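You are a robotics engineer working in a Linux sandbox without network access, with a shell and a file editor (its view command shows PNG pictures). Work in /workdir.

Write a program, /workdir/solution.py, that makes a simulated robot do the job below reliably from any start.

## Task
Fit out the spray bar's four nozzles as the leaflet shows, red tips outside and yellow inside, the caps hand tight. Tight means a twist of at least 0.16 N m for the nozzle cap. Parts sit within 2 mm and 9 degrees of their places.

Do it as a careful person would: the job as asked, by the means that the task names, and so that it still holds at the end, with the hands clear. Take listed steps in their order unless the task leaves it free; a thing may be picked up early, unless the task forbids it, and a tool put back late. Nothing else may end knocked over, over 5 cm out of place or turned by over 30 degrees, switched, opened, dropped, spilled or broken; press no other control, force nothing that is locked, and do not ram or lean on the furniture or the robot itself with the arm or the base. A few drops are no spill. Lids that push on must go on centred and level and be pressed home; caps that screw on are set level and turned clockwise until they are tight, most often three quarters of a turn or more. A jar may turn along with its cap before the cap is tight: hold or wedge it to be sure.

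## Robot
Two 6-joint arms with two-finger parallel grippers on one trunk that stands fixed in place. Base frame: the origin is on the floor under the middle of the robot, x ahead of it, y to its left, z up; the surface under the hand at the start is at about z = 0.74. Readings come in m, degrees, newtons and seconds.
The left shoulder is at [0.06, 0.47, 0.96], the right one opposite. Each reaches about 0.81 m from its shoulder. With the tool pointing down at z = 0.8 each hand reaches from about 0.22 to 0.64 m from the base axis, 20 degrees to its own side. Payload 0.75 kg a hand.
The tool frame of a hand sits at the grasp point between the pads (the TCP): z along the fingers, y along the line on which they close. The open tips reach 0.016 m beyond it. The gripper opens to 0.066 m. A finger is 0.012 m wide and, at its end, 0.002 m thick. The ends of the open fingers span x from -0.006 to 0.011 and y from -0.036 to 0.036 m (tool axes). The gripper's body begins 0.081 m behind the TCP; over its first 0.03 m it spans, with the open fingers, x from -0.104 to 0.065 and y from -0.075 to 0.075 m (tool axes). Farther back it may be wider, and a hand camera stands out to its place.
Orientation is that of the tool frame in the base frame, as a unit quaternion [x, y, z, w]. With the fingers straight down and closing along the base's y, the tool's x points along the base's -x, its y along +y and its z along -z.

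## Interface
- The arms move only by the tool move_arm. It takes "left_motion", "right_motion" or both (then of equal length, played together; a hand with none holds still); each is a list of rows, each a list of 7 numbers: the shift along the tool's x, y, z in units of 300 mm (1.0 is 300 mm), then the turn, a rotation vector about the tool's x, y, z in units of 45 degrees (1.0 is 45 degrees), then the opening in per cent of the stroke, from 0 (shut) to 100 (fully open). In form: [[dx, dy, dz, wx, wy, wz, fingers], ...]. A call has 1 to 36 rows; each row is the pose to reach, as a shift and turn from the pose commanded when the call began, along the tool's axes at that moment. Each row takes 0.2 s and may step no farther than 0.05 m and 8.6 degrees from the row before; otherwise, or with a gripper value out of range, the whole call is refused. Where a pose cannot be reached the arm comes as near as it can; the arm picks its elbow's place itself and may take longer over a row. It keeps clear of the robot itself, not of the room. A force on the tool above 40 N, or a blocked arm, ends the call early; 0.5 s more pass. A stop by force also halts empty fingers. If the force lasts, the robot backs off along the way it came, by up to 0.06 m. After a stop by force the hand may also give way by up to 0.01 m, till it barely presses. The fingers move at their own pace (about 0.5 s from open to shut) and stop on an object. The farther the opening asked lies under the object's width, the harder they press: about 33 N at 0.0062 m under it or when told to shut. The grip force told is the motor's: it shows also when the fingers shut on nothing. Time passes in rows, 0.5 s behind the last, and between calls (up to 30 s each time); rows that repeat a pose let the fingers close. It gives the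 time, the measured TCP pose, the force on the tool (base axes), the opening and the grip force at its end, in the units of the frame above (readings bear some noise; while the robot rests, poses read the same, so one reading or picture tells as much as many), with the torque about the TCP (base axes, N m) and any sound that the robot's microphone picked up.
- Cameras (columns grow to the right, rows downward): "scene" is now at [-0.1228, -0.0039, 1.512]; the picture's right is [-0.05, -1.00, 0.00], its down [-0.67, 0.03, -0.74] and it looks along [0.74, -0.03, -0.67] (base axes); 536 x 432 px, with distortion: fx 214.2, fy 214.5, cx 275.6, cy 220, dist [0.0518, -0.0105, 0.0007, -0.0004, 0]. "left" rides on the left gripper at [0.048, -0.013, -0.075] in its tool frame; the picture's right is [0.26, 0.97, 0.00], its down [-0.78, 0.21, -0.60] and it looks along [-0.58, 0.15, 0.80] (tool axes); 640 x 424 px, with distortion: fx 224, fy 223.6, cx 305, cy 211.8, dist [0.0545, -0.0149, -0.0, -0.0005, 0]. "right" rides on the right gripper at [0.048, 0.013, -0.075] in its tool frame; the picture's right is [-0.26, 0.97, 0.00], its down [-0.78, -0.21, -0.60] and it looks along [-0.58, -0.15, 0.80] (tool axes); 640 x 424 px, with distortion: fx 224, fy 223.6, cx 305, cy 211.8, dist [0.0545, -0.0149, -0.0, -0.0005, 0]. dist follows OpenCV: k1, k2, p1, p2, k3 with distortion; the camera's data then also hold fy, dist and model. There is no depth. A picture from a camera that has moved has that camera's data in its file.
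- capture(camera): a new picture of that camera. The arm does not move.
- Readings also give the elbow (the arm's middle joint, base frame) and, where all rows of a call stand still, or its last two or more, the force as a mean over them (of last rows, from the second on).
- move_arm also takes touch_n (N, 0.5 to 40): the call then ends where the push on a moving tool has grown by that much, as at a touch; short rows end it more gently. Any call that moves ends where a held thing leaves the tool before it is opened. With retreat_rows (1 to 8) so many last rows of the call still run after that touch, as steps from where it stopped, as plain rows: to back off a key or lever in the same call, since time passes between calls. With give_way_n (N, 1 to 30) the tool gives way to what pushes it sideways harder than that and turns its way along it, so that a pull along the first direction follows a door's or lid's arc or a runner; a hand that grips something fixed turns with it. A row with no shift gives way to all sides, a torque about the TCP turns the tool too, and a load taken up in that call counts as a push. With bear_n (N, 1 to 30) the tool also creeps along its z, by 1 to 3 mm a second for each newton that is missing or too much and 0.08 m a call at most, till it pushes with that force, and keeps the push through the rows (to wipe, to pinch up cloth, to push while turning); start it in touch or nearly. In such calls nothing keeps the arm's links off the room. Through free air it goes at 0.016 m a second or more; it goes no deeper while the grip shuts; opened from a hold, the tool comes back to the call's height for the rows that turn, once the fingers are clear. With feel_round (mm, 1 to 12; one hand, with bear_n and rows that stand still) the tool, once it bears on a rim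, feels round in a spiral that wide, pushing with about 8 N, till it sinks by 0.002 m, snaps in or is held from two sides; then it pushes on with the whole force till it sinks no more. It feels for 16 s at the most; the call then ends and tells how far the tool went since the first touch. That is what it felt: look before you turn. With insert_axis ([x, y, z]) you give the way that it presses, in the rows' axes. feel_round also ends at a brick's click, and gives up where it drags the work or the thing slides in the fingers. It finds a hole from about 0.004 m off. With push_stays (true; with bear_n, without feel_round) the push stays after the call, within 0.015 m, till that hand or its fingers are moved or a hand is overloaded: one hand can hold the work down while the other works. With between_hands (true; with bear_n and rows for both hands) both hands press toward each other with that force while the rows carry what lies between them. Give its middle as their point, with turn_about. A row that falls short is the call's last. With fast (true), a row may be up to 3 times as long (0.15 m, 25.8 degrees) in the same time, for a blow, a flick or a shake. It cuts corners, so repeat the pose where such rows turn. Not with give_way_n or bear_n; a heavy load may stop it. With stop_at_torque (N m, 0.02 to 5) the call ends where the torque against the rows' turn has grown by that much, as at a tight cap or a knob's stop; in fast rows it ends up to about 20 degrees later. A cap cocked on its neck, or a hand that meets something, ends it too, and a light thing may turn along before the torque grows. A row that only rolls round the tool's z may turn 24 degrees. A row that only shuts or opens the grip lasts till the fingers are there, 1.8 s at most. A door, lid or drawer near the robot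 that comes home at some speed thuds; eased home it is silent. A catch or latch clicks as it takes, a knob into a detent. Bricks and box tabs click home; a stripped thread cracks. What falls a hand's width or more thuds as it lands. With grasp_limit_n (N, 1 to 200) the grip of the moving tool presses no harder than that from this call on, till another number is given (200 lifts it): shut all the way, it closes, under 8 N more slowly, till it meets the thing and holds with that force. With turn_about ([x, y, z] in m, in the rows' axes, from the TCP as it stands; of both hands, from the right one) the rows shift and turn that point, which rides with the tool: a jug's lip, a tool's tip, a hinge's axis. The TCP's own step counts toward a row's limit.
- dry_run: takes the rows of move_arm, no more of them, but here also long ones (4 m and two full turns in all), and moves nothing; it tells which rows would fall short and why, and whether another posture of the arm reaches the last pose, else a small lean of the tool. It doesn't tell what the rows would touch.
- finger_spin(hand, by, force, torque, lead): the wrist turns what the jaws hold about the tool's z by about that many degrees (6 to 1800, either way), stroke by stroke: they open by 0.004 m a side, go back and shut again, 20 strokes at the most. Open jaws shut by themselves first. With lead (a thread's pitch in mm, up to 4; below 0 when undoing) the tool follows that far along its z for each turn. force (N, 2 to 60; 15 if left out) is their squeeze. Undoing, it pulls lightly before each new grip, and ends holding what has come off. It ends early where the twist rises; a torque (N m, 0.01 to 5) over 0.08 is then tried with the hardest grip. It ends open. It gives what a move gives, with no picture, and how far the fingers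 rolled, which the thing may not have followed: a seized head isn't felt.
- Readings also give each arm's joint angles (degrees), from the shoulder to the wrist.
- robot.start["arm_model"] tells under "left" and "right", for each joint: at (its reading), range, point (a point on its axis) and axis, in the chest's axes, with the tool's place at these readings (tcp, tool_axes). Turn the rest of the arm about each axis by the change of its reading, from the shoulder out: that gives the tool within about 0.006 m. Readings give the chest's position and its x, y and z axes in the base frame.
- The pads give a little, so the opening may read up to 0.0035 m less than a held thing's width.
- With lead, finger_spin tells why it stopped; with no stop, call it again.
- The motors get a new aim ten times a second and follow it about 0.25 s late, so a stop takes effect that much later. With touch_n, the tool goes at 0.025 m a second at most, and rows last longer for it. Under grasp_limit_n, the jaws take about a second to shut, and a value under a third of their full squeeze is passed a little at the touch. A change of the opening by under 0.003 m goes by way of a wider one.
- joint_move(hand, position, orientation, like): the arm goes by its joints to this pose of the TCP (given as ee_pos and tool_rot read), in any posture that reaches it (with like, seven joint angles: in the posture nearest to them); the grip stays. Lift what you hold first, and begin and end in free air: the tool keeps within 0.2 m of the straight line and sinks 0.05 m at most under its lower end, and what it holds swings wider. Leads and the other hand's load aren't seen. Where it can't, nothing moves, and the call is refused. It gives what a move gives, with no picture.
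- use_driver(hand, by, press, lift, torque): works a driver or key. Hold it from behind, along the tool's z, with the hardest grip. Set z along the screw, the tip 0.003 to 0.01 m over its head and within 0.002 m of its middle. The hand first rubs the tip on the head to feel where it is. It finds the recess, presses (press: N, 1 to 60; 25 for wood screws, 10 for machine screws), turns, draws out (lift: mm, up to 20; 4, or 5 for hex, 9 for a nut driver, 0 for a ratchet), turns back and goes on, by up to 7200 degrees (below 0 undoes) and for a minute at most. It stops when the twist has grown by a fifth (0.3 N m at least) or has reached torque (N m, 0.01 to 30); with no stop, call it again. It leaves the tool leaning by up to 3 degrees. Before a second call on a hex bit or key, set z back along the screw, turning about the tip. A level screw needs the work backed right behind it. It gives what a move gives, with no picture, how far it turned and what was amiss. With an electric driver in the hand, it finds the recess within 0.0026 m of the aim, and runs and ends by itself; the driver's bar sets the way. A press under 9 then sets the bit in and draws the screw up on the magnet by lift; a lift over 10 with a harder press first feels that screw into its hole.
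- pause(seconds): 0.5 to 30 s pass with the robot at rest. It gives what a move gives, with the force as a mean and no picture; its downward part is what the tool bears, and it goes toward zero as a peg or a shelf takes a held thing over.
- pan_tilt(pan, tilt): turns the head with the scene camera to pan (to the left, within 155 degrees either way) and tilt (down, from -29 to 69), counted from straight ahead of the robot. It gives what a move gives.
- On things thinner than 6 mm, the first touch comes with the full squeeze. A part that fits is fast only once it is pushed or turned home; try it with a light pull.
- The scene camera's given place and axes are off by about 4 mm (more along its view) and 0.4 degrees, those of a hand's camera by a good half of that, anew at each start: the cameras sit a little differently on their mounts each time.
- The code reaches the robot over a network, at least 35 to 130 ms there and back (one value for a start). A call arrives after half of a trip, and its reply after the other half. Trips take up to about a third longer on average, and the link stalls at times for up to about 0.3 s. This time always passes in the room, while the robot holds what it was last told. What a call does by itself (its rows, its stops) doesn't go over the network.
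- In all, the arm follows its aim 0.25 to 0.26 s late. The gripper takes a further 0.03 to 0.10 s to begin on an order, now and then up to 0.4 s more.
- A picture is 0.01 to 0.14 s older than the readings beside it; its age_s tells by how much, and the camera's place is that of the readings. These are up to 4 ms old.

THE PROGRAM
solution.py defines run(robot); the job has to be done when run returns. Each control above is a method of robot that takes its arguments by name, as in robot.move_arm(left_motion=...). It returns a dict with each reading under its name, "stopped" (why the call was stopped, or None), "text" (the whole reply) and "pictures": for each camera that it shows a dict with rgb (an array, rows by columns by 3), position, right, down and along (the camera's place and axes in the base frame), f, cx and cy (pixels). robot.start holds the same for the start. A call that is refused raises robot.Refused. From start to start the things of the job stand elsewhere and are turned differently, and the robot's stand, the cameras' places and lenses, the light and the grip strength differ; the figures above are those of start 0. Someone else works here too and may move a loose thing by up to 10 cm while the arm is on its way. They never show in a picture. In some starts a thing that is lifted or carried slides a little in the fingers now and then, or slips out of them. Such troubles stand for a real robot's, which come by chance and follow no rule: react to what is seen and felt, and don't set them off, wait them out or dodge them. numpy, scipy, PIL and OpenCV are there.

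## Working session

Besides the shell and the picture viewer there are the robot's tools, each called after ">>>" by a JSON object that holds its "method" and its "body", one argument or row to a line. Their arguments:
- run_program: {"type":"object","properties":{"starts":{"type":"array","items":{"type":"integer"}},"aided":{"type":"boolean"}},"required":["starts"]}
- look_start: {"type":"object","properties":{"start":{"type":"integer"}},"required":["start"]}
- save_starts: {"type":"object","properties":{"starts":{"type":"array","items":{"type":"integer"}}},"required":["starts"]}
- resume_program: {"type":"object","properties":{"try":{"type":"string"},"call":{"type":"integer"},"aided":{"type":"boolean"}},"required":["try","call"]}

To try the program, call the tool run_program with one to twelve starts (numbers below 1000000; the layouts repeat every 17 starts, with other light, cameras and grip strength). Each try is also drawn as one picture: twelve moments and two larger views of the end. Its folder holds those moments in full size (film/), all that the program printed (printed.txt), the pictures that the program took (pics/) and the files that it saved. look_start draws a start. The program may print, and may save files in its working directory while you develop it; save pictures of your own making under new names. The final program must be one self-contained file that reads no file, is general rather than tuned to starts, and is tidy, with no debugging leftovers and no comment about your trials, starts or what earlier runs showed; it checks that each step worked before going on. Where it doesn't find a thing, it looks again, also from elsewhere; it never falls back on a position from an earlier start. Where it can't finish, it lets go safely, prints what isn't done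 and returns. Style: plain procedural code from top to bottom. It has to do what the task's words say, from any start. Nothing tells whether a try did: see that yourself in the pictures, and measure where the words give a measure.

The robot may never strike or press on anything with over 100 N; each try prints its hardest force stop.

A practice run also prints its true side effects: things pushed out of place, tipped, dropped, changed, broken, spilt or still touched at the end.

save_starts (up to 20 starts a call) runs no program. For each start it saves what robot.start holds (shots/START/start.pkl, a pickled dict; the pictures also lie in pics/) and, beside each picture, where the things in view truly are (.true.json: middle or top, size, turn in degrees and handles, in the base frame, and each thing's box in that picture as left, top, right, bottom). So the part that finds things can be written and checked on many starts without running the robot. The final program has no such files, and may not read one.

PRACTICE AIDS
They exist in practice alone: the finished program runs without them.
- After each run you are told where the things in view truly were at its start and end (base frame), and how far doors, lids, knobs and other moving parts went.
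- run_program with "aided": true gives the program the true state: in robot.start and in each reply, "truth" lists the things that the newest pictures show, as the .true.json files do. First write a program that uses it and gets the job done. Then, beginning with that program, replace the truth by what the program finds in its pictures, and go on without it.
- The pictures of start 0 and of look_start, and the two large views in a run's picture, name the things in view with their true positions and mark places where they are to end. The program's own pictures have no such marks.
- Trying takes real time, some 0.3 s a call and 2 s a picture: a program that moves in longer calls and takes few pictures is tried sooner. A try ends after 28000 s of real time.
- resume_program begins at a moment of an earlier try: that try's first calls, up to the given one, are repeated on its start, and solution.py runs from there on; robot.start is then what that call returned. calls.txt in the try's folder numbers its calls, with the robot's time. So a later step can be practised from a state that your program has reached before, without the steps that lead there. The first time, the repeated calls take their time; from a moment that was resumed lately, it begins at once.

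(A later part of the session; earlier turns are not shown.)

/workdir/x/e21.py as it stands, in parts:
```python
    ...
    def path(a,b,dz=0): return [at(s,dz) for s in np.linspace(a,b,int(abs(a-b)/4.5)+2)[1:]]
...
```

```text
truly, at the end (base frame, m): nozzle cap middle [0.53, -0.175, 0.803], turned 50.0 degrees; nozzle cap middle [0.53, 0.005, 0.803], turned -55.0 degrees; nozzle cap middle [0.53, -0.085, 0.803], turned 126.0 degrees; nozzle cap middle [0.53, 0.095, 0.803], turned 69.0 degrees; spark plug packet middle [0.43, -0.525, 0.75], turned -6.0 degrees; service kit box left front ear middle [0.376, -0.63, 0.741], turned to -0.0 degrees (shut 90.0, open 0.0); service kit box left side middle [0.463, -0.63, 0.741], turned to 0.0 degrees (shut 90.0, open 0.0); blue spray tip middle [0.44, -0.284, 0.761], turned -90.0 degrees; fuel filter packet middle [0.55, -0.525, 0.75], turned -85.0 degrees; service kit box left back ear middle [0.548, -0.63, 0.741], turned to 0.0 degrees (shut 90.0, open 0.0); service kit box inner wall middle [0.325, -0.75, 0.741], turned to -0.0 degrees (shut 90.0, open 0.0); service kit box wall top middle [0.351, -0.75, 0.741], turned to -0.0 degrees (shut 90.0, open 0.0); service kit box front wall middle [0.378, -0.75, 0.741], turned to -0.0 degrees (shut 90.0, open 0.0); service kit box middle [0.463, -0.75, 0.741], turned -90.0 degrees; service kit box left lid wing middle [0.631, -0.641, 0.741], turned to 0.0 degrees (shut 90.0, open 0.0); service kit box back wall middle [0.549, -0.75, 0.741], turned to -0.0 degrees (shut 90.0, open 0.0)
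truly, parts that move: service kit box left front ear turns from 90 (shut) to 0 (open) degrees: -0 at the start, -0 to -0 on the way, -0 at the end; service kit box left side turns from 90 (shut) to 0 (open) degrees: 0 at the start, 0 to 0 on the way, 0 at the end; service kit box left back ear turns from 90 (shut) to 0 (open) degrees: 0 at the start, 0 to 0 on the way, 0 at the end; service kit box inner wall turns from 90 (shut) to 0 (open) degrees: -0 at the start, -0 to -0 on the way, -0 at the end; service kit box wall top turns from 90 (shut) to 0 (open) degrees: -0 at the start, -0 to -0 on the way, -0 at the end; service kit box front wall turns from 90 (shut) to 0 (open) degrees: -0 at the start, -0 to -0 on the way, -0 at the end; service kit box left lid wing turns from 90 (shut) to 0 (open) degrees: 0 at the start, 0 to 0 on the way, 0 at the end; service kit box back wall turns from 90 (shut) to 0 (open) degrees: -0 at the start, -0 to -0 on the way, -0 at the end
Trouble at nozzle 4: the fingers missed a red tip.
All four nozzles are fitted out, and their caps are tight.

start 1010: the program ran to its end; ended at 1714 s after 812 calls; force stops 0; side effects: none; picture: runs/043_start1010/film.png
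truly, at the start (base frame, m): nozzle strainer middle [0.48, 0.346, 0.752], turned 98.0 degrees; swirl core middle [0.42, 0.011, 0.758], turned 33.0 degrees; red spray tip middle [0.37, -0.09, 0.761], turned 18.0 degrees; nozzle strainer middle [0.371, 0.149, 0.766], turned 126.0 degrees; nozzle strainer middle [0.398, 0.309, 0.766], turned 160.0 degrees; swirl core middle [0.544, 0.326, 0.758], turned -88.0 degrees; yellow spray tip middle [0.384, -0.026, 0.761], turned -114.0 degrees; nozzle strainer middle [0.532, 0.193, 0.766], turned 164.0 degrees; swirl core middle [0.338, 0.232, 0.744], turned 26.0 degrees; red spray tip middle [0.375, 0.085, 0.761], turned 48.0 degrees; nozzle cap middle [0.515, -0.334, 0.749], turned -174.0 degrees; nozzle cap middle [0.579, -0.209, 0.763], turned -114.0 degrees; nozzle cap middle [0.435, -0.059, 0.763], turned -154.0 degrees; nozzle cap middle [0.418, -0.286, 0.763], turned 91.0 degrees; blue spray tip middle [0.49, -0.05, 0.761], turned -90.0 degrees; blue spray tip middle [0.49, -0.234, 0.761], turned -90.0 degrees
truly, at the end (base frame, m): yellow spray tip middle [0.58, 0.056, 0.811], turned -121.0 degrees; nozzle cap middle [0.58, -0.124, 0.803], turned -66.0 degrees; nozzle cap middle [0.58, 0.056, 0.803], turned 171.0 degrees; nozzle cap middle [0.58, 0.146, 0.803], turned -149.0 degrees; nozzle cap middle [0.58, -0.034, 0.803], turned -49.0 degrees; spark plug packet middle [0.48, -0.475, 0.75], turned -6.0 degrees; service kit box left front ear middle [0.426, -0.58, 0.741], turned to -0.0 degrees (shut 90.0, open 0.0); service kit box left side middle [0.513, -0.58, 0.741], turned to 0.0 degrees (shut 90.0, open 0.0); service kit box inner wall middle [0.375, -0.7, 0.741], turned to -0.0 degrees (shut 90.0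, open 0.0); service kit box wall top middle [0.401, -0.7, 0.741], turned to -0.0 degrees (shut 90.0, open 0.0); service kit box front wall middle [0.428, -0.7, 0.741], turned to -0.0 degrees (shut 90.0, open 0.0); fuel filter packet middle [0.6, -0.475, 0.75], turned -85.0 degrees; service kit box left back ear middle [0.598, -0.58, 0.741], turned to 0.0 degrees (shut 90.0, open 0.0); service kit box middle [0.513, -0.7, 0.741], turned -90.0 degrees; service kit box back wall middle [0.599, -0.7, 0.741], turned to -0.0 degrees (shut 90.0, open 0.0); service kit box right front ear middle [0.426, -0.82, 0.741], turned to -0.0 degrees (shut 90.0, open 0.0)
truly, parts that move: service kit box left front ear turns from 90 (shut) to 0 (open) degrees: -0 at the start, -0 to -0 on the way, -0 at the end; service kit box left side turns from 90 (shut) to 0 (open) degrees: 0 at the start, 0 to 0 on the way, 0 at the end; service kit box inner wall turns from 90 (shut) to 0 (open) degrees: -0 at the start, -0 to -0 on the way, -0 at the end; service kit box wall top turns from 90 (shut) to 0 (open) degrees: -0 at the start, -0 to -0 on the way, -0 at the end; service kit box front wall turns from 90 (shut) to 0 (open) degrees: -0 at the start, -0 to -0 on the way, -0 at the end; service kit box left back ear turns from 90 (shut) to 0 (open) degrees: 0 at the start, 0 to 0 on the way, 0 at the end; service kit box back wall turns from 90 (shut) to 0 (open) degrees: -0 at the start, -0 to -0 on the way, -0 at the end; service kit box right front ear turns from 90 (shut) to 0 (open) degrees: -0 at the start, -0 to -0 on the way, -0 at the end
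All four nozzles are fitted out, and their caps are tight.

start 1011: the program ran to its end; ended at 1948 s after 866 calls; force stops 0; side effects: none; picture: runs/043_start1011/film.png
truly, at the start (base frame, m): nozzle strainer middle [0.407, 0.243, 0.766], turned -29.0 degrees; swirl core middle [0.293, 0.014, 0.744], turned -111.0 degrees; red spray tip middle [0.531, -0.34, 0.761], turned 84.0 degrees; nozzle strainer middle [0.316, 0.193, 0.766], turned -152.0 degrees; swirl core middle [0.507, 0.139, 0.758], turned -91.0 degrees; yellow spray tip middle [0.393, -0.078, 0.761], turned -73.0 degrees; nozzle strainer middle [0.479, -0.163, 0.766], turned 103.0 degrees; swirl core middle [0.429, 0.072, 0.758], turned 39.0 degrees; yellow spray tip middle [0.288, -0.21, 0.748], turned -19.0 degrees; nozzle strainer middle [0.461, 0.285, 0.752], turned -143.0 degrees; swirl core middle [0.505, 0.216, 0.758], turned 165.0 degrees; red spray tip middle [0.328, -0.237, 0.761], turned 33.0 degrees; nozzle cap middle [0.356, -0.398, 0.749], turned 41.0 degrees; nozzle cap middle [0.281, -0.093, 0.755], turned 87.0 degrees; nozzle cap middle [0.369, -0.033, 0.763], turned 143.0 degrees; nozzle cap middle [0.335, -0.316, 0.763], turned 178.0 degrees
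truly, at the end (base frame, m): yellow spray tip middle [0.531, 0.004, 0.811], turned 0.0 degrees; nozzle cap middle [0.53, -0.086, 0.803], turned -123.0 degrees; nozzle cap middle [0.53, -0.176, 0.803], turned -110.0 degrees; nozzle cap middle [0.53, 0.094, 0.803], turned 155.0 degrees; nozzle cap middle [0.53, 0.004, 0.803], turned -93.0 degrees; spark plug packet middle [0.43, -0.525, 0.75], turned -6.0 degrees; service kit box left front ear middle [0.376, -0.63, 0.741], turned to -0.0 degrees (shut 90.0, open 0.0); service kit box left side middle [0.463, -0.63, 0.741], turned to 0.0 degrees (shut 90.0, open 0.0); blue spray tip middle [0.44, -0.284, 0.761], turned -90.0 degrees; fuel filter packet middle [0.55, -0.525, 0.75], turned -85.0 degrees; service kit box left back ear middle [0.548, -0.63, 0.741], turned to 0.0 degrees (shut 90.0, open 0.0); service kit box inner wall middle [0.325, -0.75, 0.741], turned to -0.0 degrees (shut 90.0, open 0.0); service kit box wall top middle [0.351, -0.75, 0.741], turned to -0.0 degrees (shut 90.0, open 0.0); service kit box front wall middle [0.378, -0.75, 0.741], turned to -0.0 degrees (shut 90.0, open 0.0); service kit box middle [0.463, -0.75, 0.741], turned -90.0 degrees; service kit box left lid wing middle [0.631, -0.641, 0.741], turned to 0.0 degrees (shut 90.0, open 0.0)
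truly, parts that move: service kit box left front ear turns from 90 (shut) to 0 (open) degrees: -0 at the start, -0 to -0 on the way, -0 at the end; service kit box left side turns from 90 (shut) to 0 (open) degrees: 0 at the start, 0 to 0 on the way, 0 at the end; service kit box left back ear turns from 90 (shut) to 0 (open) degrees: 0 at the start, 0 to 0 on the way, 0 at the end; service kit box inner wall turns from 90 (shut) to 0 (open) degrees: -0 at the start, -0 to -0 on the way, -0 at the end; service kit box wall top turns from 90 (shut) to 0 (open) degrees: -0 at the start, -0 to -0 on the way, -0 at the end; service kit box front wall turns from 90 (shut) to 0 (open) degrees: -0 at the start, -0 to -0 on the way, -0 at the end; service kit box left lid wing turns from 90 (shut) to 0 (open) degrees: 0 at the start, 0 to 0 on the way, 0 at the end
All four nozzles are fitted out, and their caps are tight.

start 1012: the program ran to its end; ended at 1740 s after 806 calls; force stops 0; side effects: none; picture: runs/043_start1012/film.png
truly, at the start (base frame, m): nozzle strainer middle [0.56, 0.312, 0.766], turned 176.0 degrees; swirl core middle [0.421, 0.008, 0.758], turned -156.0 degrees; red spray tip middle [0.404, 0.043, 0.761], turned 95.0 degrees; nozzle strainer middle [0.38, 0.09, 0.766], turned 145.0 degrees; swirl core middle [0.532, 0.176, 0.758], turned 107.0 degrees; yellow spray tip middle [0.384, -0.364, 0.748], turned -60.0 degrees; nozzle strainer middle [0.344, 0.111, 0.752], turned -12.0 degrees; swirl core middle [0.414, -0.038, 0.758], turned 107.0 degrees; yellow spray tip middle [0.383, -0.264, 0.761], turned 5.0 degrees; nozzle strainer middle [0.455, 0.312, 0.766], turned 142.0 degrees; swirl core middle [0.367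, 0.019, 0.758], turned -96.0 degrees; red spray tip middle [0.404, -0.086, 0.761], turned 50.0 degrees; nozzle cap middle [0.361, -0.061, 0.763], turned 162.0 degrees; nozzle cap middle [0.478, -0.361, 0.749], turned -2.0 degrees; nozzle cap middle [0.531, -0.28, 0.763], turned -160.0 degrees; nozzle cap middle [0.431, -0.281, 0.763], turned 165.0 degrees
truly, at the end (base frame, m): red spray tip middle [0.58, 0.144, 0.811], turned 88.0 degrees; yellow spray tip middle [0.58, -0.035, 0.811], turned 32.0 degrees; yellow spray tip middle [0.58, 0.054, 0.811], turned 151.0 degrees; red spray tip middle [0.58, -0.125, 0.811], turned 90.0 degrees; nozzle cap middle [0.58, 0.145, 0.803], turned 170.0 degrees; nozzle cap middle [0.58, -0.125, 0.803], turned 91.0 degrees; nozzle cap middle [0.58, 0.055, 0.803], turned -157.0 degrees; nozzle cap middle [0.58, -0.035, 0.803], turned -65.0 degrees; spark plug packet middle [0.48, -0.475, 0.75], turned -6.0 degrees; service kit box left front ear middle [0.426, -0.58, 0.741], turned to -0.0 degrees (shut 90.0, open 0.0); service kit box left side middle [0.513, -0.58, 0.741], turned to 0.0 degrees (shut 90.0, open 0.0); service kit box inner wall middle [0.375, -0.7, 0.741], turned to -0.0 degrees (shut 90.0, open 0.0); service kit box wall top middle [0.401, -0.7, 0.741], turned to -0.0 degrees (shut 90.0, open 0.0); service kit box front wall middle [0.428, -0.7, 0.741], turned to -0.0 degrees (shut 90.0, open 0.0); fuel filter packet middle [0.6, -0.475, 0.75], turned -85.0 degrees; blue spray tip middle [0.49, -0.234, 0.761], turned -90.0 degrees
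truly, parts that move: service kit box left front ear turns from 90 (shut) to 0 (open) degrees: -0 at the start, -0 to -0 on the way, -0 at the end; service kit box left side turns from 90 (shut) to 0 (open) degrees: 0 at the start, 0 to 0 on the way, 0 at the end; service kit box inner wall turns from 90 (shut) to 0 (open) degrees: -0 at the start, -0 to -0 on the way, -0 at the end; service kit box wall top turns from 90 (shut) to 0 (open) degrees: -0 at the start, -0 to -0 on the way, -0 at the end; service kit box front wall turns from 90 (shut) to 0 (open) degrees: -0 at the start, -0 to -0 on the way, -0 at the end
All four nozzles are fitted out, and their caps are tight.

start 1013: the program ran to its end; ended at 2147 s after 952 calls; force stops 0; side effects: none; picture: runs/043_start1013/film.png
truly, at the start (base frame, m): nozzle strainer middle [0.467, 0.398, 0.746], turned 130.0 degrees; swirl core middle [0.412, 0.187, 0.758], turned 51.0 degrees; red spray tip middle [0.37, 0.095, 0.761], turned -121.0 degrees; nozzle strainer middle [0.34, 0.241, 0.766], turned -163.0 degrees; swirl core middle [0.478, -0.017, 0.758], turned 126.0 degrees; yellow spray tip middle [0.382, 0.015, 0.761], turned -47.0 degrees; nozzle strainer middle [0.316, 0.001, 0.766], turned -42.0 degrees; swirl core middle [0.507, 0.254, 0.758], turned 38.0 degrees; yellow spray tip middle [0.37, -0.175, 0.761], turned -46.0 degrees; nozzle strainer middle [0.277, 0.156, 0.746], turned -49.0 degrees; swirl core middle [0.489, 0.149, 0.758], turned 161.0 degrees; red spray tip middle [0.468, -0.287, 0.748], turned -163.0 degrees; nozzle cap middle [0.318, -0.279, 0.749], turned -54.0 degrees; nozzle cap middle [0.405, -0.096, 0.763], turned -70.0 degrees; nozzle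 cap middle [0.294, 0.095, 0.757], turned -25.0 degrees; nozzle cap middle [0.308, -0.129, 0.763], turned -34.0 degrees
truly, at the end (base frame, m): red spray tip middle [0.531, 0.195, 0.811], turned -58.0 degrees; yellow spray tip middle [0.531, 0.105, 0.811], turned -29.0 degrees; yellow spray tip middle [0.53, 0.015, 0.811], turned 39.0 degrees; red spray tip middle [0.53, -0.075, 0.811], turned 92.0 degrees; nozzle cap middle [0.53, -0.075, 0.803], turned 32.0 degrees; nozzle cap middle [0.53, 0.105, 0.803], turned -53.0 degrees; nozzle cap middle [0.53, 0.195, 0.803], turned 101.0 degrees; nozzle cap middle [0.53, 0.015, 0.803], turned 162.0 degrees; service kit box left front ear middle [0.376, -0.53, 0.741], turned to -0.0 degrees (shut 90.0, open 0.0); spark plug packet middle [0.43, -0.425, 0.75], turned -6.0 degrees; service kit box left side middle [0.463, -0.53, 0.741], turned to 0.0 degrees (shut 90.0, open 0.0); service kit box wall top middle [0.351, -0.65, 0.741], turned to -0.0 degrees (shut 90.0, open 0.0); service kit box inner wall middle [0.325, -0.65, 0.741], turned to -0.0 degrees (shut 90.0, open 0.0); service kit box front wall middle [0.378, -0.65, 0.741], turned to -0.0 degrees (shut 90.0, open 0.0); fuel filter packet middle [0.55, -0.425, 0.75], turned -85.0 degrees; service kit box middle [0.463, -0.65, 0.741], turned -90.0 degrees
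truly, parts that move: service kit box left front ear turns from 90 (shut) to 0 (open) degrees: -0 at the start, -0 to -0 on the way, -0 at the end; service kit box left side turns from 90 (shut) to 0 (open) degrees: 0 at the start, 0 to 0 on the way, 0 at the end; service kit box inner wall turns from 90 (shut) to 0 (open) degrees: -0 at the start, -0 to -0 on the way, -0 at the end; service kit box wall top turns from 90 (shut) to 0 (open) degrees: -0 at the start, -0 to -0 on the way, -0 at the end; service kit box front wall turns from 90 (shut) to 0 (open) degrees: -0 at the start, -0 to -0 on the way, -0 at the end; service kit box left back ear turns from 90 (shut) to 0 (open) degrees: 0 at the start, 0 to 0 on the way, 0 at the end; service kit box left lid wing turns from 90 (shut) to 0 (open) degrees: 0 at the start, 0 to 0 on the way, 0 at the end
Trouble at nozzle 1: a red tip is not where it was.
All four nozzles are fitted out, and their caps are tight.

start 1014: the program ran to its end; ended at 1786 s after 830 calls; force stops 0; side effects: none; picture: runs/043_start1014/film.png
truly, at the start (base frame, m): nozzle strainer middle [0.47, 0.207, 0.766], turned 119.0 degrees; swirl core middle [0.501, 0.345, 0.758], turned -122.0 degrees; red spray tip middle [0.37, 0.147, 0.761], turned -38.0 degrees; nozzle strainer middle [0.364, 0.244, 0.766], turned -54.0 degrees; swirl core middle [0.409, 0.064, 0.758], turned 145.0 degrees; yellow spray tip middle [0.513, -0.251, 0.761], turned -95.0 degrees; nozzle strainer middle [0.534, 0.289, 0.766], turned 146.0 degrees; swirl core middle [0.376, -0.092, 0.758], turned -147.0 degrees; yellow spray tip middle [0.347, 0.204, 0.748], turned 71.0 degrees; nozzle strainer middle [0.434, 0.268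, 0.766], turned 143.0 degrees; swirl core middle [0.434, 0.345, 0.758], turned -84.0 degrees; red spray tip middle [0.532, -0.204, 0.761], turned 14.0 degrees; nozzle cap middle [0.434, -0.247, 0.763], turned 134.0 degrees; nozzle cap middle [0.497, 0.085, 0.763], turned 10.0 degrees; nozzle cap middle [0.368, -0.036, 0.763], turned 47.0 degrees; nozzle cap middle [0.481, -0.054, 0.763], turned 151.0 degrees
truly, at the end (base frame, m): red spray tip middle [0.58, 0.194, 0.811], turned -90.0 degrees; yellow spray tip middle [0.579, 0.014, 0.811], turned -118.0 degrees; yellow spray tip middle [0.579, 0.104, 0.811], turned 117.0 degrees; red spray tip middle [0.579, -0.076, 0.811], turned 117.0 degrees; nozzle cap middle [0.58, -0.076, 0.803], turned -38.0 degrees; nozzle cap middle [0.58, 0.194, 0.803], turned 38.0 degrees; nozzle cap middle [0.58, 0.104, 0.803], turned -5.0 degrees; nozzle cap middle [0.58, 0.014, 0.803], turned -135.0 degrees; service kit box left front ear middle [0.426, -0.53, 0.741], turned to -0.0 degrees (shut 90.0, open 0.0); spark plug packet middle [0.48, -0.425, 0.75], turned -6.0 degrees; service kit box inner wall middle [0.375, -0.65, 0.741], turned to -0.0 degrees (shut 90.0, open 0.0); service kit box wall top middle [0.401, -0.65, 0.741], turned to -0.0 degrees (shut 90.0, open 0.0); service kit box left side middle [0.513, -0.53, 0.741], turned to 0.0 degrees (shut 90.0, open 0.0); service kit box front wall middle [0.428, -0.65, 0.741], turned to -0.0 degrees (shut 90.0, open 0.0); service kit box middle [0.513, -0.65, 0.741], turned -90.0 degrees; fuel filter packet middle [0.6, -0.425, 0.75], turned -85.0 degrees
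truly, parts that move: service kit box left front ear turns from 90 (shut) to 0 (open) degrees: -0 at the start, -0 to -0 on the way, -0 at the end; service kit box inner wall turns from 90 (shut) to 0 (open) degrees: -0 at the start, -0 to -0 on the way, -0 at the end; service kit box left side turns from 90 (shut) to 0 (open) degrees: 0 at the start, 0 to 0 on the way, 0 at the end; service kit box wall top turns from 90 (shut) to 0 (open) degrees: -0 at the start, -0 to -0 on the way, -0 at the end; service kit box front wall turns from 90 (shut) to 0 (open) degrees: -0 at the start, -0 to -0 on the way, -0 at the end; service kit box left back ear turns from 90 (shut) to 0 (open) degrees: 0 at the start, 0 to 0 on the way, 0 at the end
All four nozzles are fitted out, and their caps are tight.
```

View /workdir/runs/043_start1009/film.png

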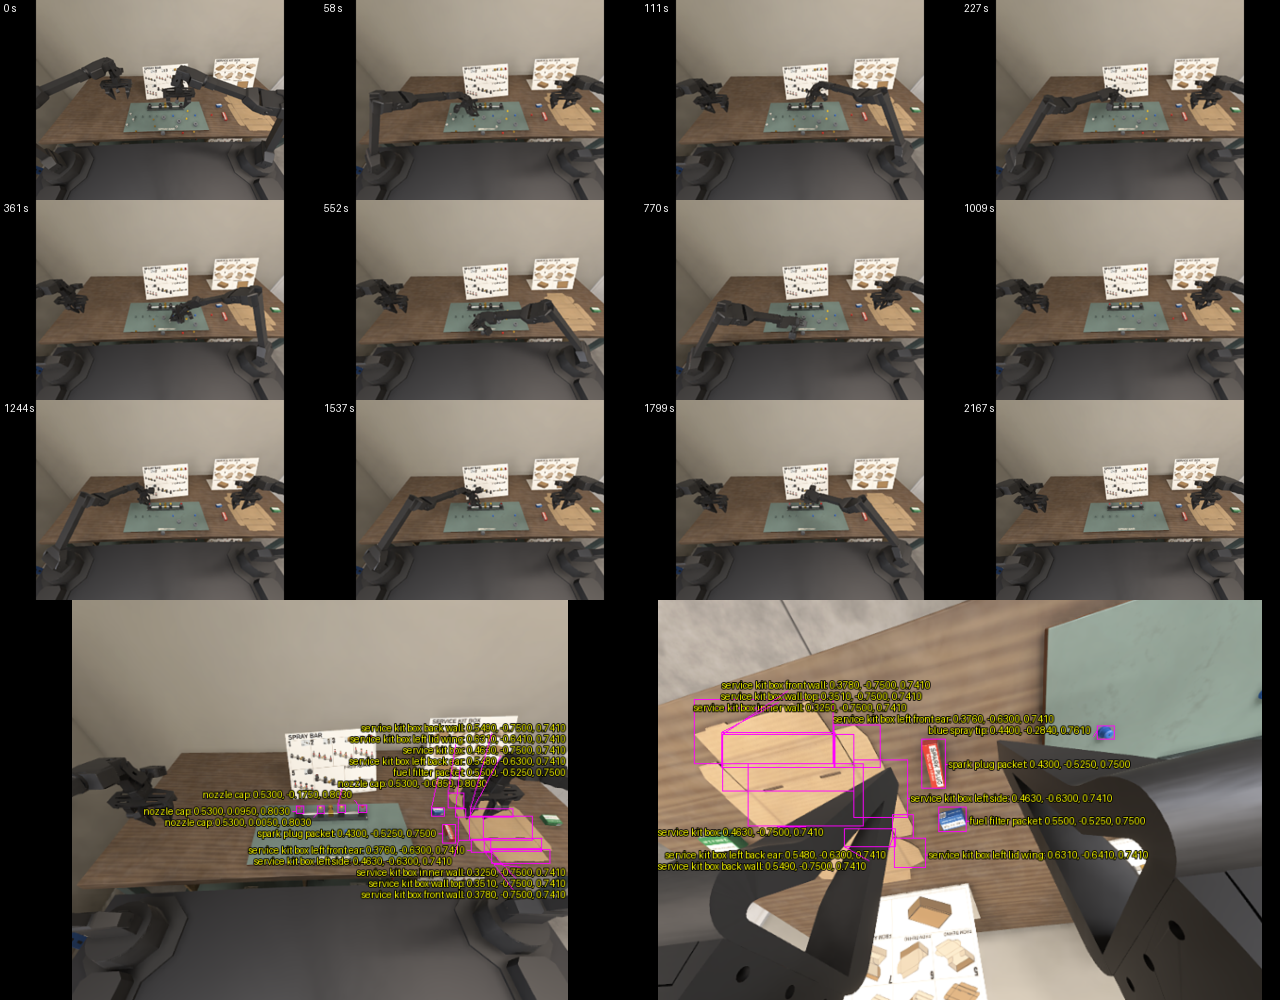

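```bash
cd /workdir; ls runs/043_start1009 runs/043_start1009/film; ls runs/043_start1009/pics | tail -5; ls runs/043_start1009/pics | wc -l; tail -12 runs/043_start1009/calls.txt | cut -c1-400; cat t45.py; cat t47.py
```

```text
runs/043_start1009:
calls.txt
film
film.png
pics
printed.txt
solution.py

runs/043_start1009/film:
00_0s.png
01_58s.png
02_111s.png
03_227s.png
04_361s.png
05_552s.png
06_770s.png
07_1009s.png
08_1244s.png
09_1537s.png
10_1799s.png
11_2167s.png
989_right.png
991_right.json
991_right.png
993_right.json
993_right.png
438
951 2142.7 s move_arm
952 2143.5 s move_arm
953 2144.2 s move_arm
954 2145.2 s move_arm
955 2146.8 s move_arm
956 2154.7 s move_arm
957 2155.7 s move_arm
958 2155.7 s capture
959 2157.6 s move_arm
960 2157.7 s capture
961 2166.4 s move_arm
962 2167.2 s move_arm
from dev import *
ims=[]
for a in sys.argv[1:]:
    run,ns=a.split(':'); V=load_views(run_dir(run),None,[int(n) for n in ns.split(',')])
    ims+=[v['rgb'][:,:,::-1] for v in V]
tile(ims,2)
import re,glob,sys
# cap yaw at set-down, at each stop, after the finish: degrees past the nominal 1080
for d in sorted(sum([glob.glob(f'runs/{r}_*') for r in sys.argv[1:]],[])):
    s=''; y0=None
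    for l in open(d+'/notes.txt'):
        c=re.search(r'cap [\d,-]+,(80\d) t(\d+) y(-?\d+)',l)
        m=re.match(r'\s+stroke \w+ \d+ -\d+ (\d+)',l)
        if m: turned=int(m[1])
        if c and re.match(r'\s+(open|on neck)',l) and int(c[1])>=807: 
            if y0 is None: s+=' |'
            y0=int(c[3])
        if l.startswith('STEP'): y0=None
        if re.match(r'\s+(stopped|finished)',l): s+=' %s%s'%('F' if 'fini' in l else '%d:'%(turned-1080),'?' if not c or y0 is None else (y0-int(c[3])+60)%360-60)
    print(d[-8:],s)
```

```bash
cd /workdir; cat runs/043_start1009/pics/993_right.json; echo; cat > t58.py <<'E'
# last close picture of each neck, per try
import sys,glob,json,re,cv2,numpy as np,os
POS={0:(530,111),1:(530,-40),2:(580,10),3:(580,11),4:(530,60),5:(580,11),6:(530,-40),7:(580,11),8:(530,-41),9:(580,10),10:(530,60),11:(580,59)}
for a in sys.argv[2:]:
    k,x,y=map(int,a.split(',')); POS[k]=(x,y)
rows=[]
for d in sorted(glob.glob(f'runs/{sys.argv[1]}_*')):
    s=int(d.split('start')[1]); x,y=POS[s%17]
    js=sorted(glob.glob(d+'/pics/*.json'),key=lambda f:int(os.path.basename(f).split('_')[0]))
    row=[]
    for dy in (135,45,-45,-135):
        p=np.array([x,y+dy,808])/1000
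        for f in js[::-1]:
            if 'scene' in f: continue
            c=json.load(open(f)); r=p-np.array(c['position'])
            z=r@c['along']
            if np.linalg.norm(r)<0.165 and z>0.9*np.linalg.norm(r):
                u,v=c['cx']+c['f']*(r@c['right'])/z,c['cy']+c['f']*(r@c['down'])/z
                im=cv2.imread(f[:-5]+'.png'); im=cv2.getRectSubPix(im,(110,110),(u,v))
                im=cv2.resize(im,(165,165),interpolation=cv2.INTER_CUBIC)
                cv2.putText(im,f"{s} {os.path.basename(f).split('_')[0]}",(2,12),0,0.4,(0,255,255),1)
                row.append(im); break
        else: row.append(np.zeros((165,165,3),np.uint8))
    rows.append(np.hstack(row+[np.full((165,12,3),255,np.uint8)]))
if len(rows)%2: rows.append(rows[0]*0)
cv2.imwrite('v/a.png',np.vstack([np.hstack(rows[i:i+2]) for i in range(0,len(rows),2)]))
E
python3 t58.py 043
```

```text
{"position": [0.5302, -0.2583, 0.8909], "right": [-0.9903, 0.0948, 0.1012], "down": [0.1346, 0.4807, 0.8665], "along": [0.0335, 0.8717, -0.4888], "f": 224.0, "cx": 305.0, "cy": 211.8, "fy": 223.6, "dist": [0.0545, -0.0149, -0.0, -0.0005, 0], "model": "radial", "age_s": 0.041}
```

View /workdir/v/a.png

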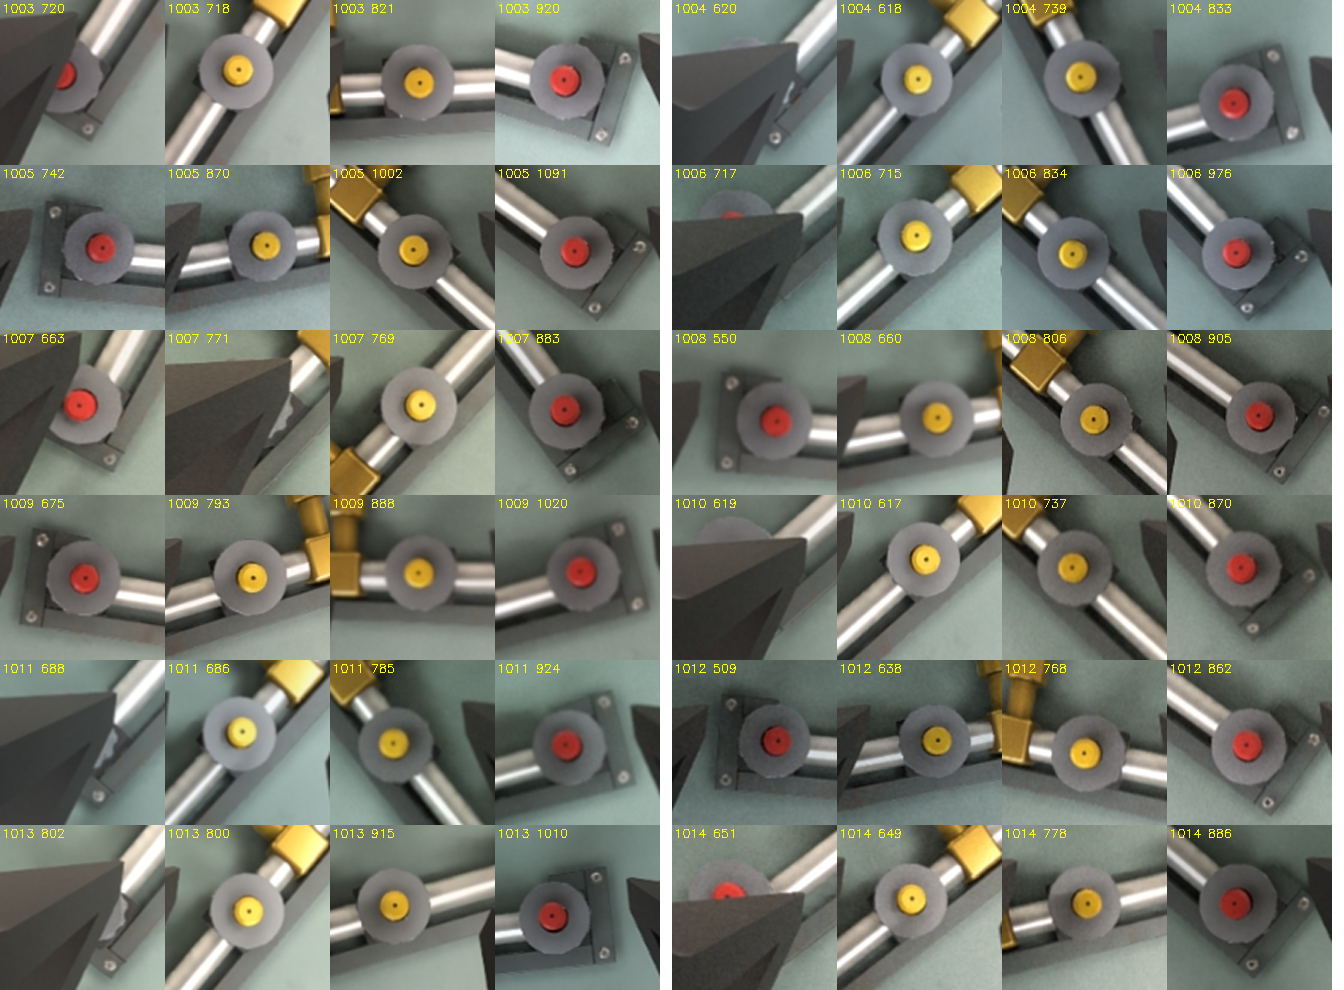

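```bash
cd /workdir; cat > t58.py <<'E'
# last overhead check picture of each neck at each stage, per try
import sys,glob,json,re,cv2,numpy as np,os
POS={0:(530,111),1:(530,-40),2:(580,10),3:(580,11),4:(530,60),5:(580,11),6:(530,-40),7:(580,11),8:(530,-41),9:(580,10),10:(530,60),11:(580,59)}
for a in sys.argv[2:]:
    k,x,y=map(int,a.split(',')); POS[k]=(x,y)
rows=[]
for d in sorted(glob.glob(f'runs/{sys.argv[1]}_*')):
    s=int(d.split('start')[1]); x,y=POS[s%17]
    js=sorted(glob.glob(d+'/pics/*.json'),key=lambda f:int(os.path.basename(f).split('_')[0]))
    js=[f for f in js if 'scene' not in f]; C=[json.load(open(f)) for f in js]
    seq=[]
    for f,c,n in zip(js,C,C[1:]):
        step=np.subtract(n['position'],c['position'])
        if not(0.055<np.linalg.norm(step)<0.085 and abs(step[2])<0.012 and np.dot(c['along'],n['along'])>0.995): continue
        P=np.array([[x,y+dy,808] for dy in (135,45,-45,-135)])/1000
        aim=np.array(c['position'])-step/np.linalg.norm(step)*0.01
        k=np.linalg.norm((P-aim)[:,:2],axis=1).argmin(); r=P[k]-c['position']
        if np.linalg.norm(r[:2])>0.05: continue
        if seq and seq[-1][0]==k: seq.pop()
        seq.append((k,f,c,r))
    print(s,[k for k,*_ in seq])
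    row=[]
    for k,f,c,r in seq[:16]:
        z=r@c['along']; u,v=c['cx']+c['f']*(r@c['right'])/z,c['cy']+c['f']*(r@c['down'])/z
        im=cv2.resize(cv2.getRectSubPix(cv2.imread(f[:-5]+'.png'),(76,76),(u,v)),(96,96),interpolation=cv2.INTER_CUBIC)
        cv2.putText(im,f"{s} {os.path.basename(f).split('_')[0]}",(2,10),0,0.33,(0,255,255),1); row.append(im)
    rows.append(np.hstack(row+[row[0]*0]*(16-len(row))))
cv2.imwrite('v/a.png',np.vstack(rows))
E
python3 t58.py 043
```

```text
1003 [np.int64(0), np.int64(1), np.int64(2), np.int64(3), np.int64(0), np.int64(1), np.int64(2), np.int64(3), np.int64(0), np.int64(1), np.int64(2), np.int64(3), np.int64(0), np.int64(1), np.int64(2), np.int64(3)]
1004 [np.int64(0), np.int64(1), np.int64(2), np.int64(3), np.int64(0), np.int64(1), np.int64(2), np.int64(3), np.int64(0), np.int64(1), np.int64(2), np.int64(3), np.int64(0), np.int64(1), np.int64(2), np.int64(3)]
1005 [np.int64(0), np.int64(1), np.int64(2), np.int64(3), np.int64(0), np.int64(1), np.int64(2), np.int64(3), np.int64(0), np.int64(1), np.int64(2), np.int64(3), np.int64(0), np.int64(1), np.int64(2), np.int64(3)]
1006 [np.int64(0), np.int64(1), np.int64(2), np.int64(3), np.int64(0), np.int64(1), np.int64(2), np.int64(3), np.int64(0), np.int64(1), np.int64(2), np.int64(3), np.int64(0), np.int64(1), np.int64(2), np.int64(3)]
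1007 [np.int64(0), np.int64(1), np.int64(2), np.int64(3), np.int64(0), np.int64(1), np.int64(2), np.int64(3), np.int64(0), np.int64(1), np.int64(2), np.int64(3), np.int64(0), np.int64(1), np.int64(2), np.int64(3)]
1008 [np.int64(0), np.int64(1), np.int64(2), np.int64(3), np.int64(0), np.int64(1), np.int64(2), np.int64(3), np.int64(0), np.int64(1), np.int64(2), np.int64(3), np.int64(0), np.int64(1), np.int64(2), np.int64(3)]
1009 [np.int64(0), np.int64(1), np.int64(2), np.int64(3), np.int64(0), np.int64(1), np.int64(2), np.int64(3), np.int64(0), np.int64(1), np.int64(2), np.int64(3), np.int64(0), np.int64(1), np.int64(2), np.int64(3)]
1010 [np.int64(0), np.int64(1), np.int64(2), np.int64(3), np.int64(0), np.int64(1), np.int64(2), np.int64(3), np.int64(0), np.int64(1), np.int64(2), np.int64(3), np.int64(0), np.int64(1), np.int64(2), np.int64(3)]
1011 [np.int64(0), np.int64(1), np.int64(2), np.int64(3), np.int64(0), np.int64(1), np.int64(2), np.int64(3), np.int64(0), np.int64(1), np.int64(2), np.int64(3), np.int64(0), np.int64(1), np.int64(2), np.int64(3)]
1012 [np.int64(0), np.int64(1), np.int64(2), np.int64(3), np.int64(0), np.int64(1), np.int64(2), np.int64(3), np.int64(0), np.int64(1), np.int64(2), np.int64(3), np.int64(0), np.int64(1), np.int64(2), np.int64(3)]
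1013 [np.int64(0), np.int64(1), np.int64(2), np.int64(3), np.int64(0), np.int64(1), np.int64(2), np.int64(3), np.int64(0), np.int64(1), np.int64(2), np.int64(3), np.int64(0), np.int64(1), np.int64(2), np.int64(3)]
1014 [np.int64(0), np.int64(1), np.int64(2), np.int64(3), np.int64(0), np.int64(1), np.int64(2), np.int64(3), np.int64(0), np.int64(1), np.int64(2), np.int64(3), np.int64(0), np.int64(1), np.int64(2), np.int64(3)]
```

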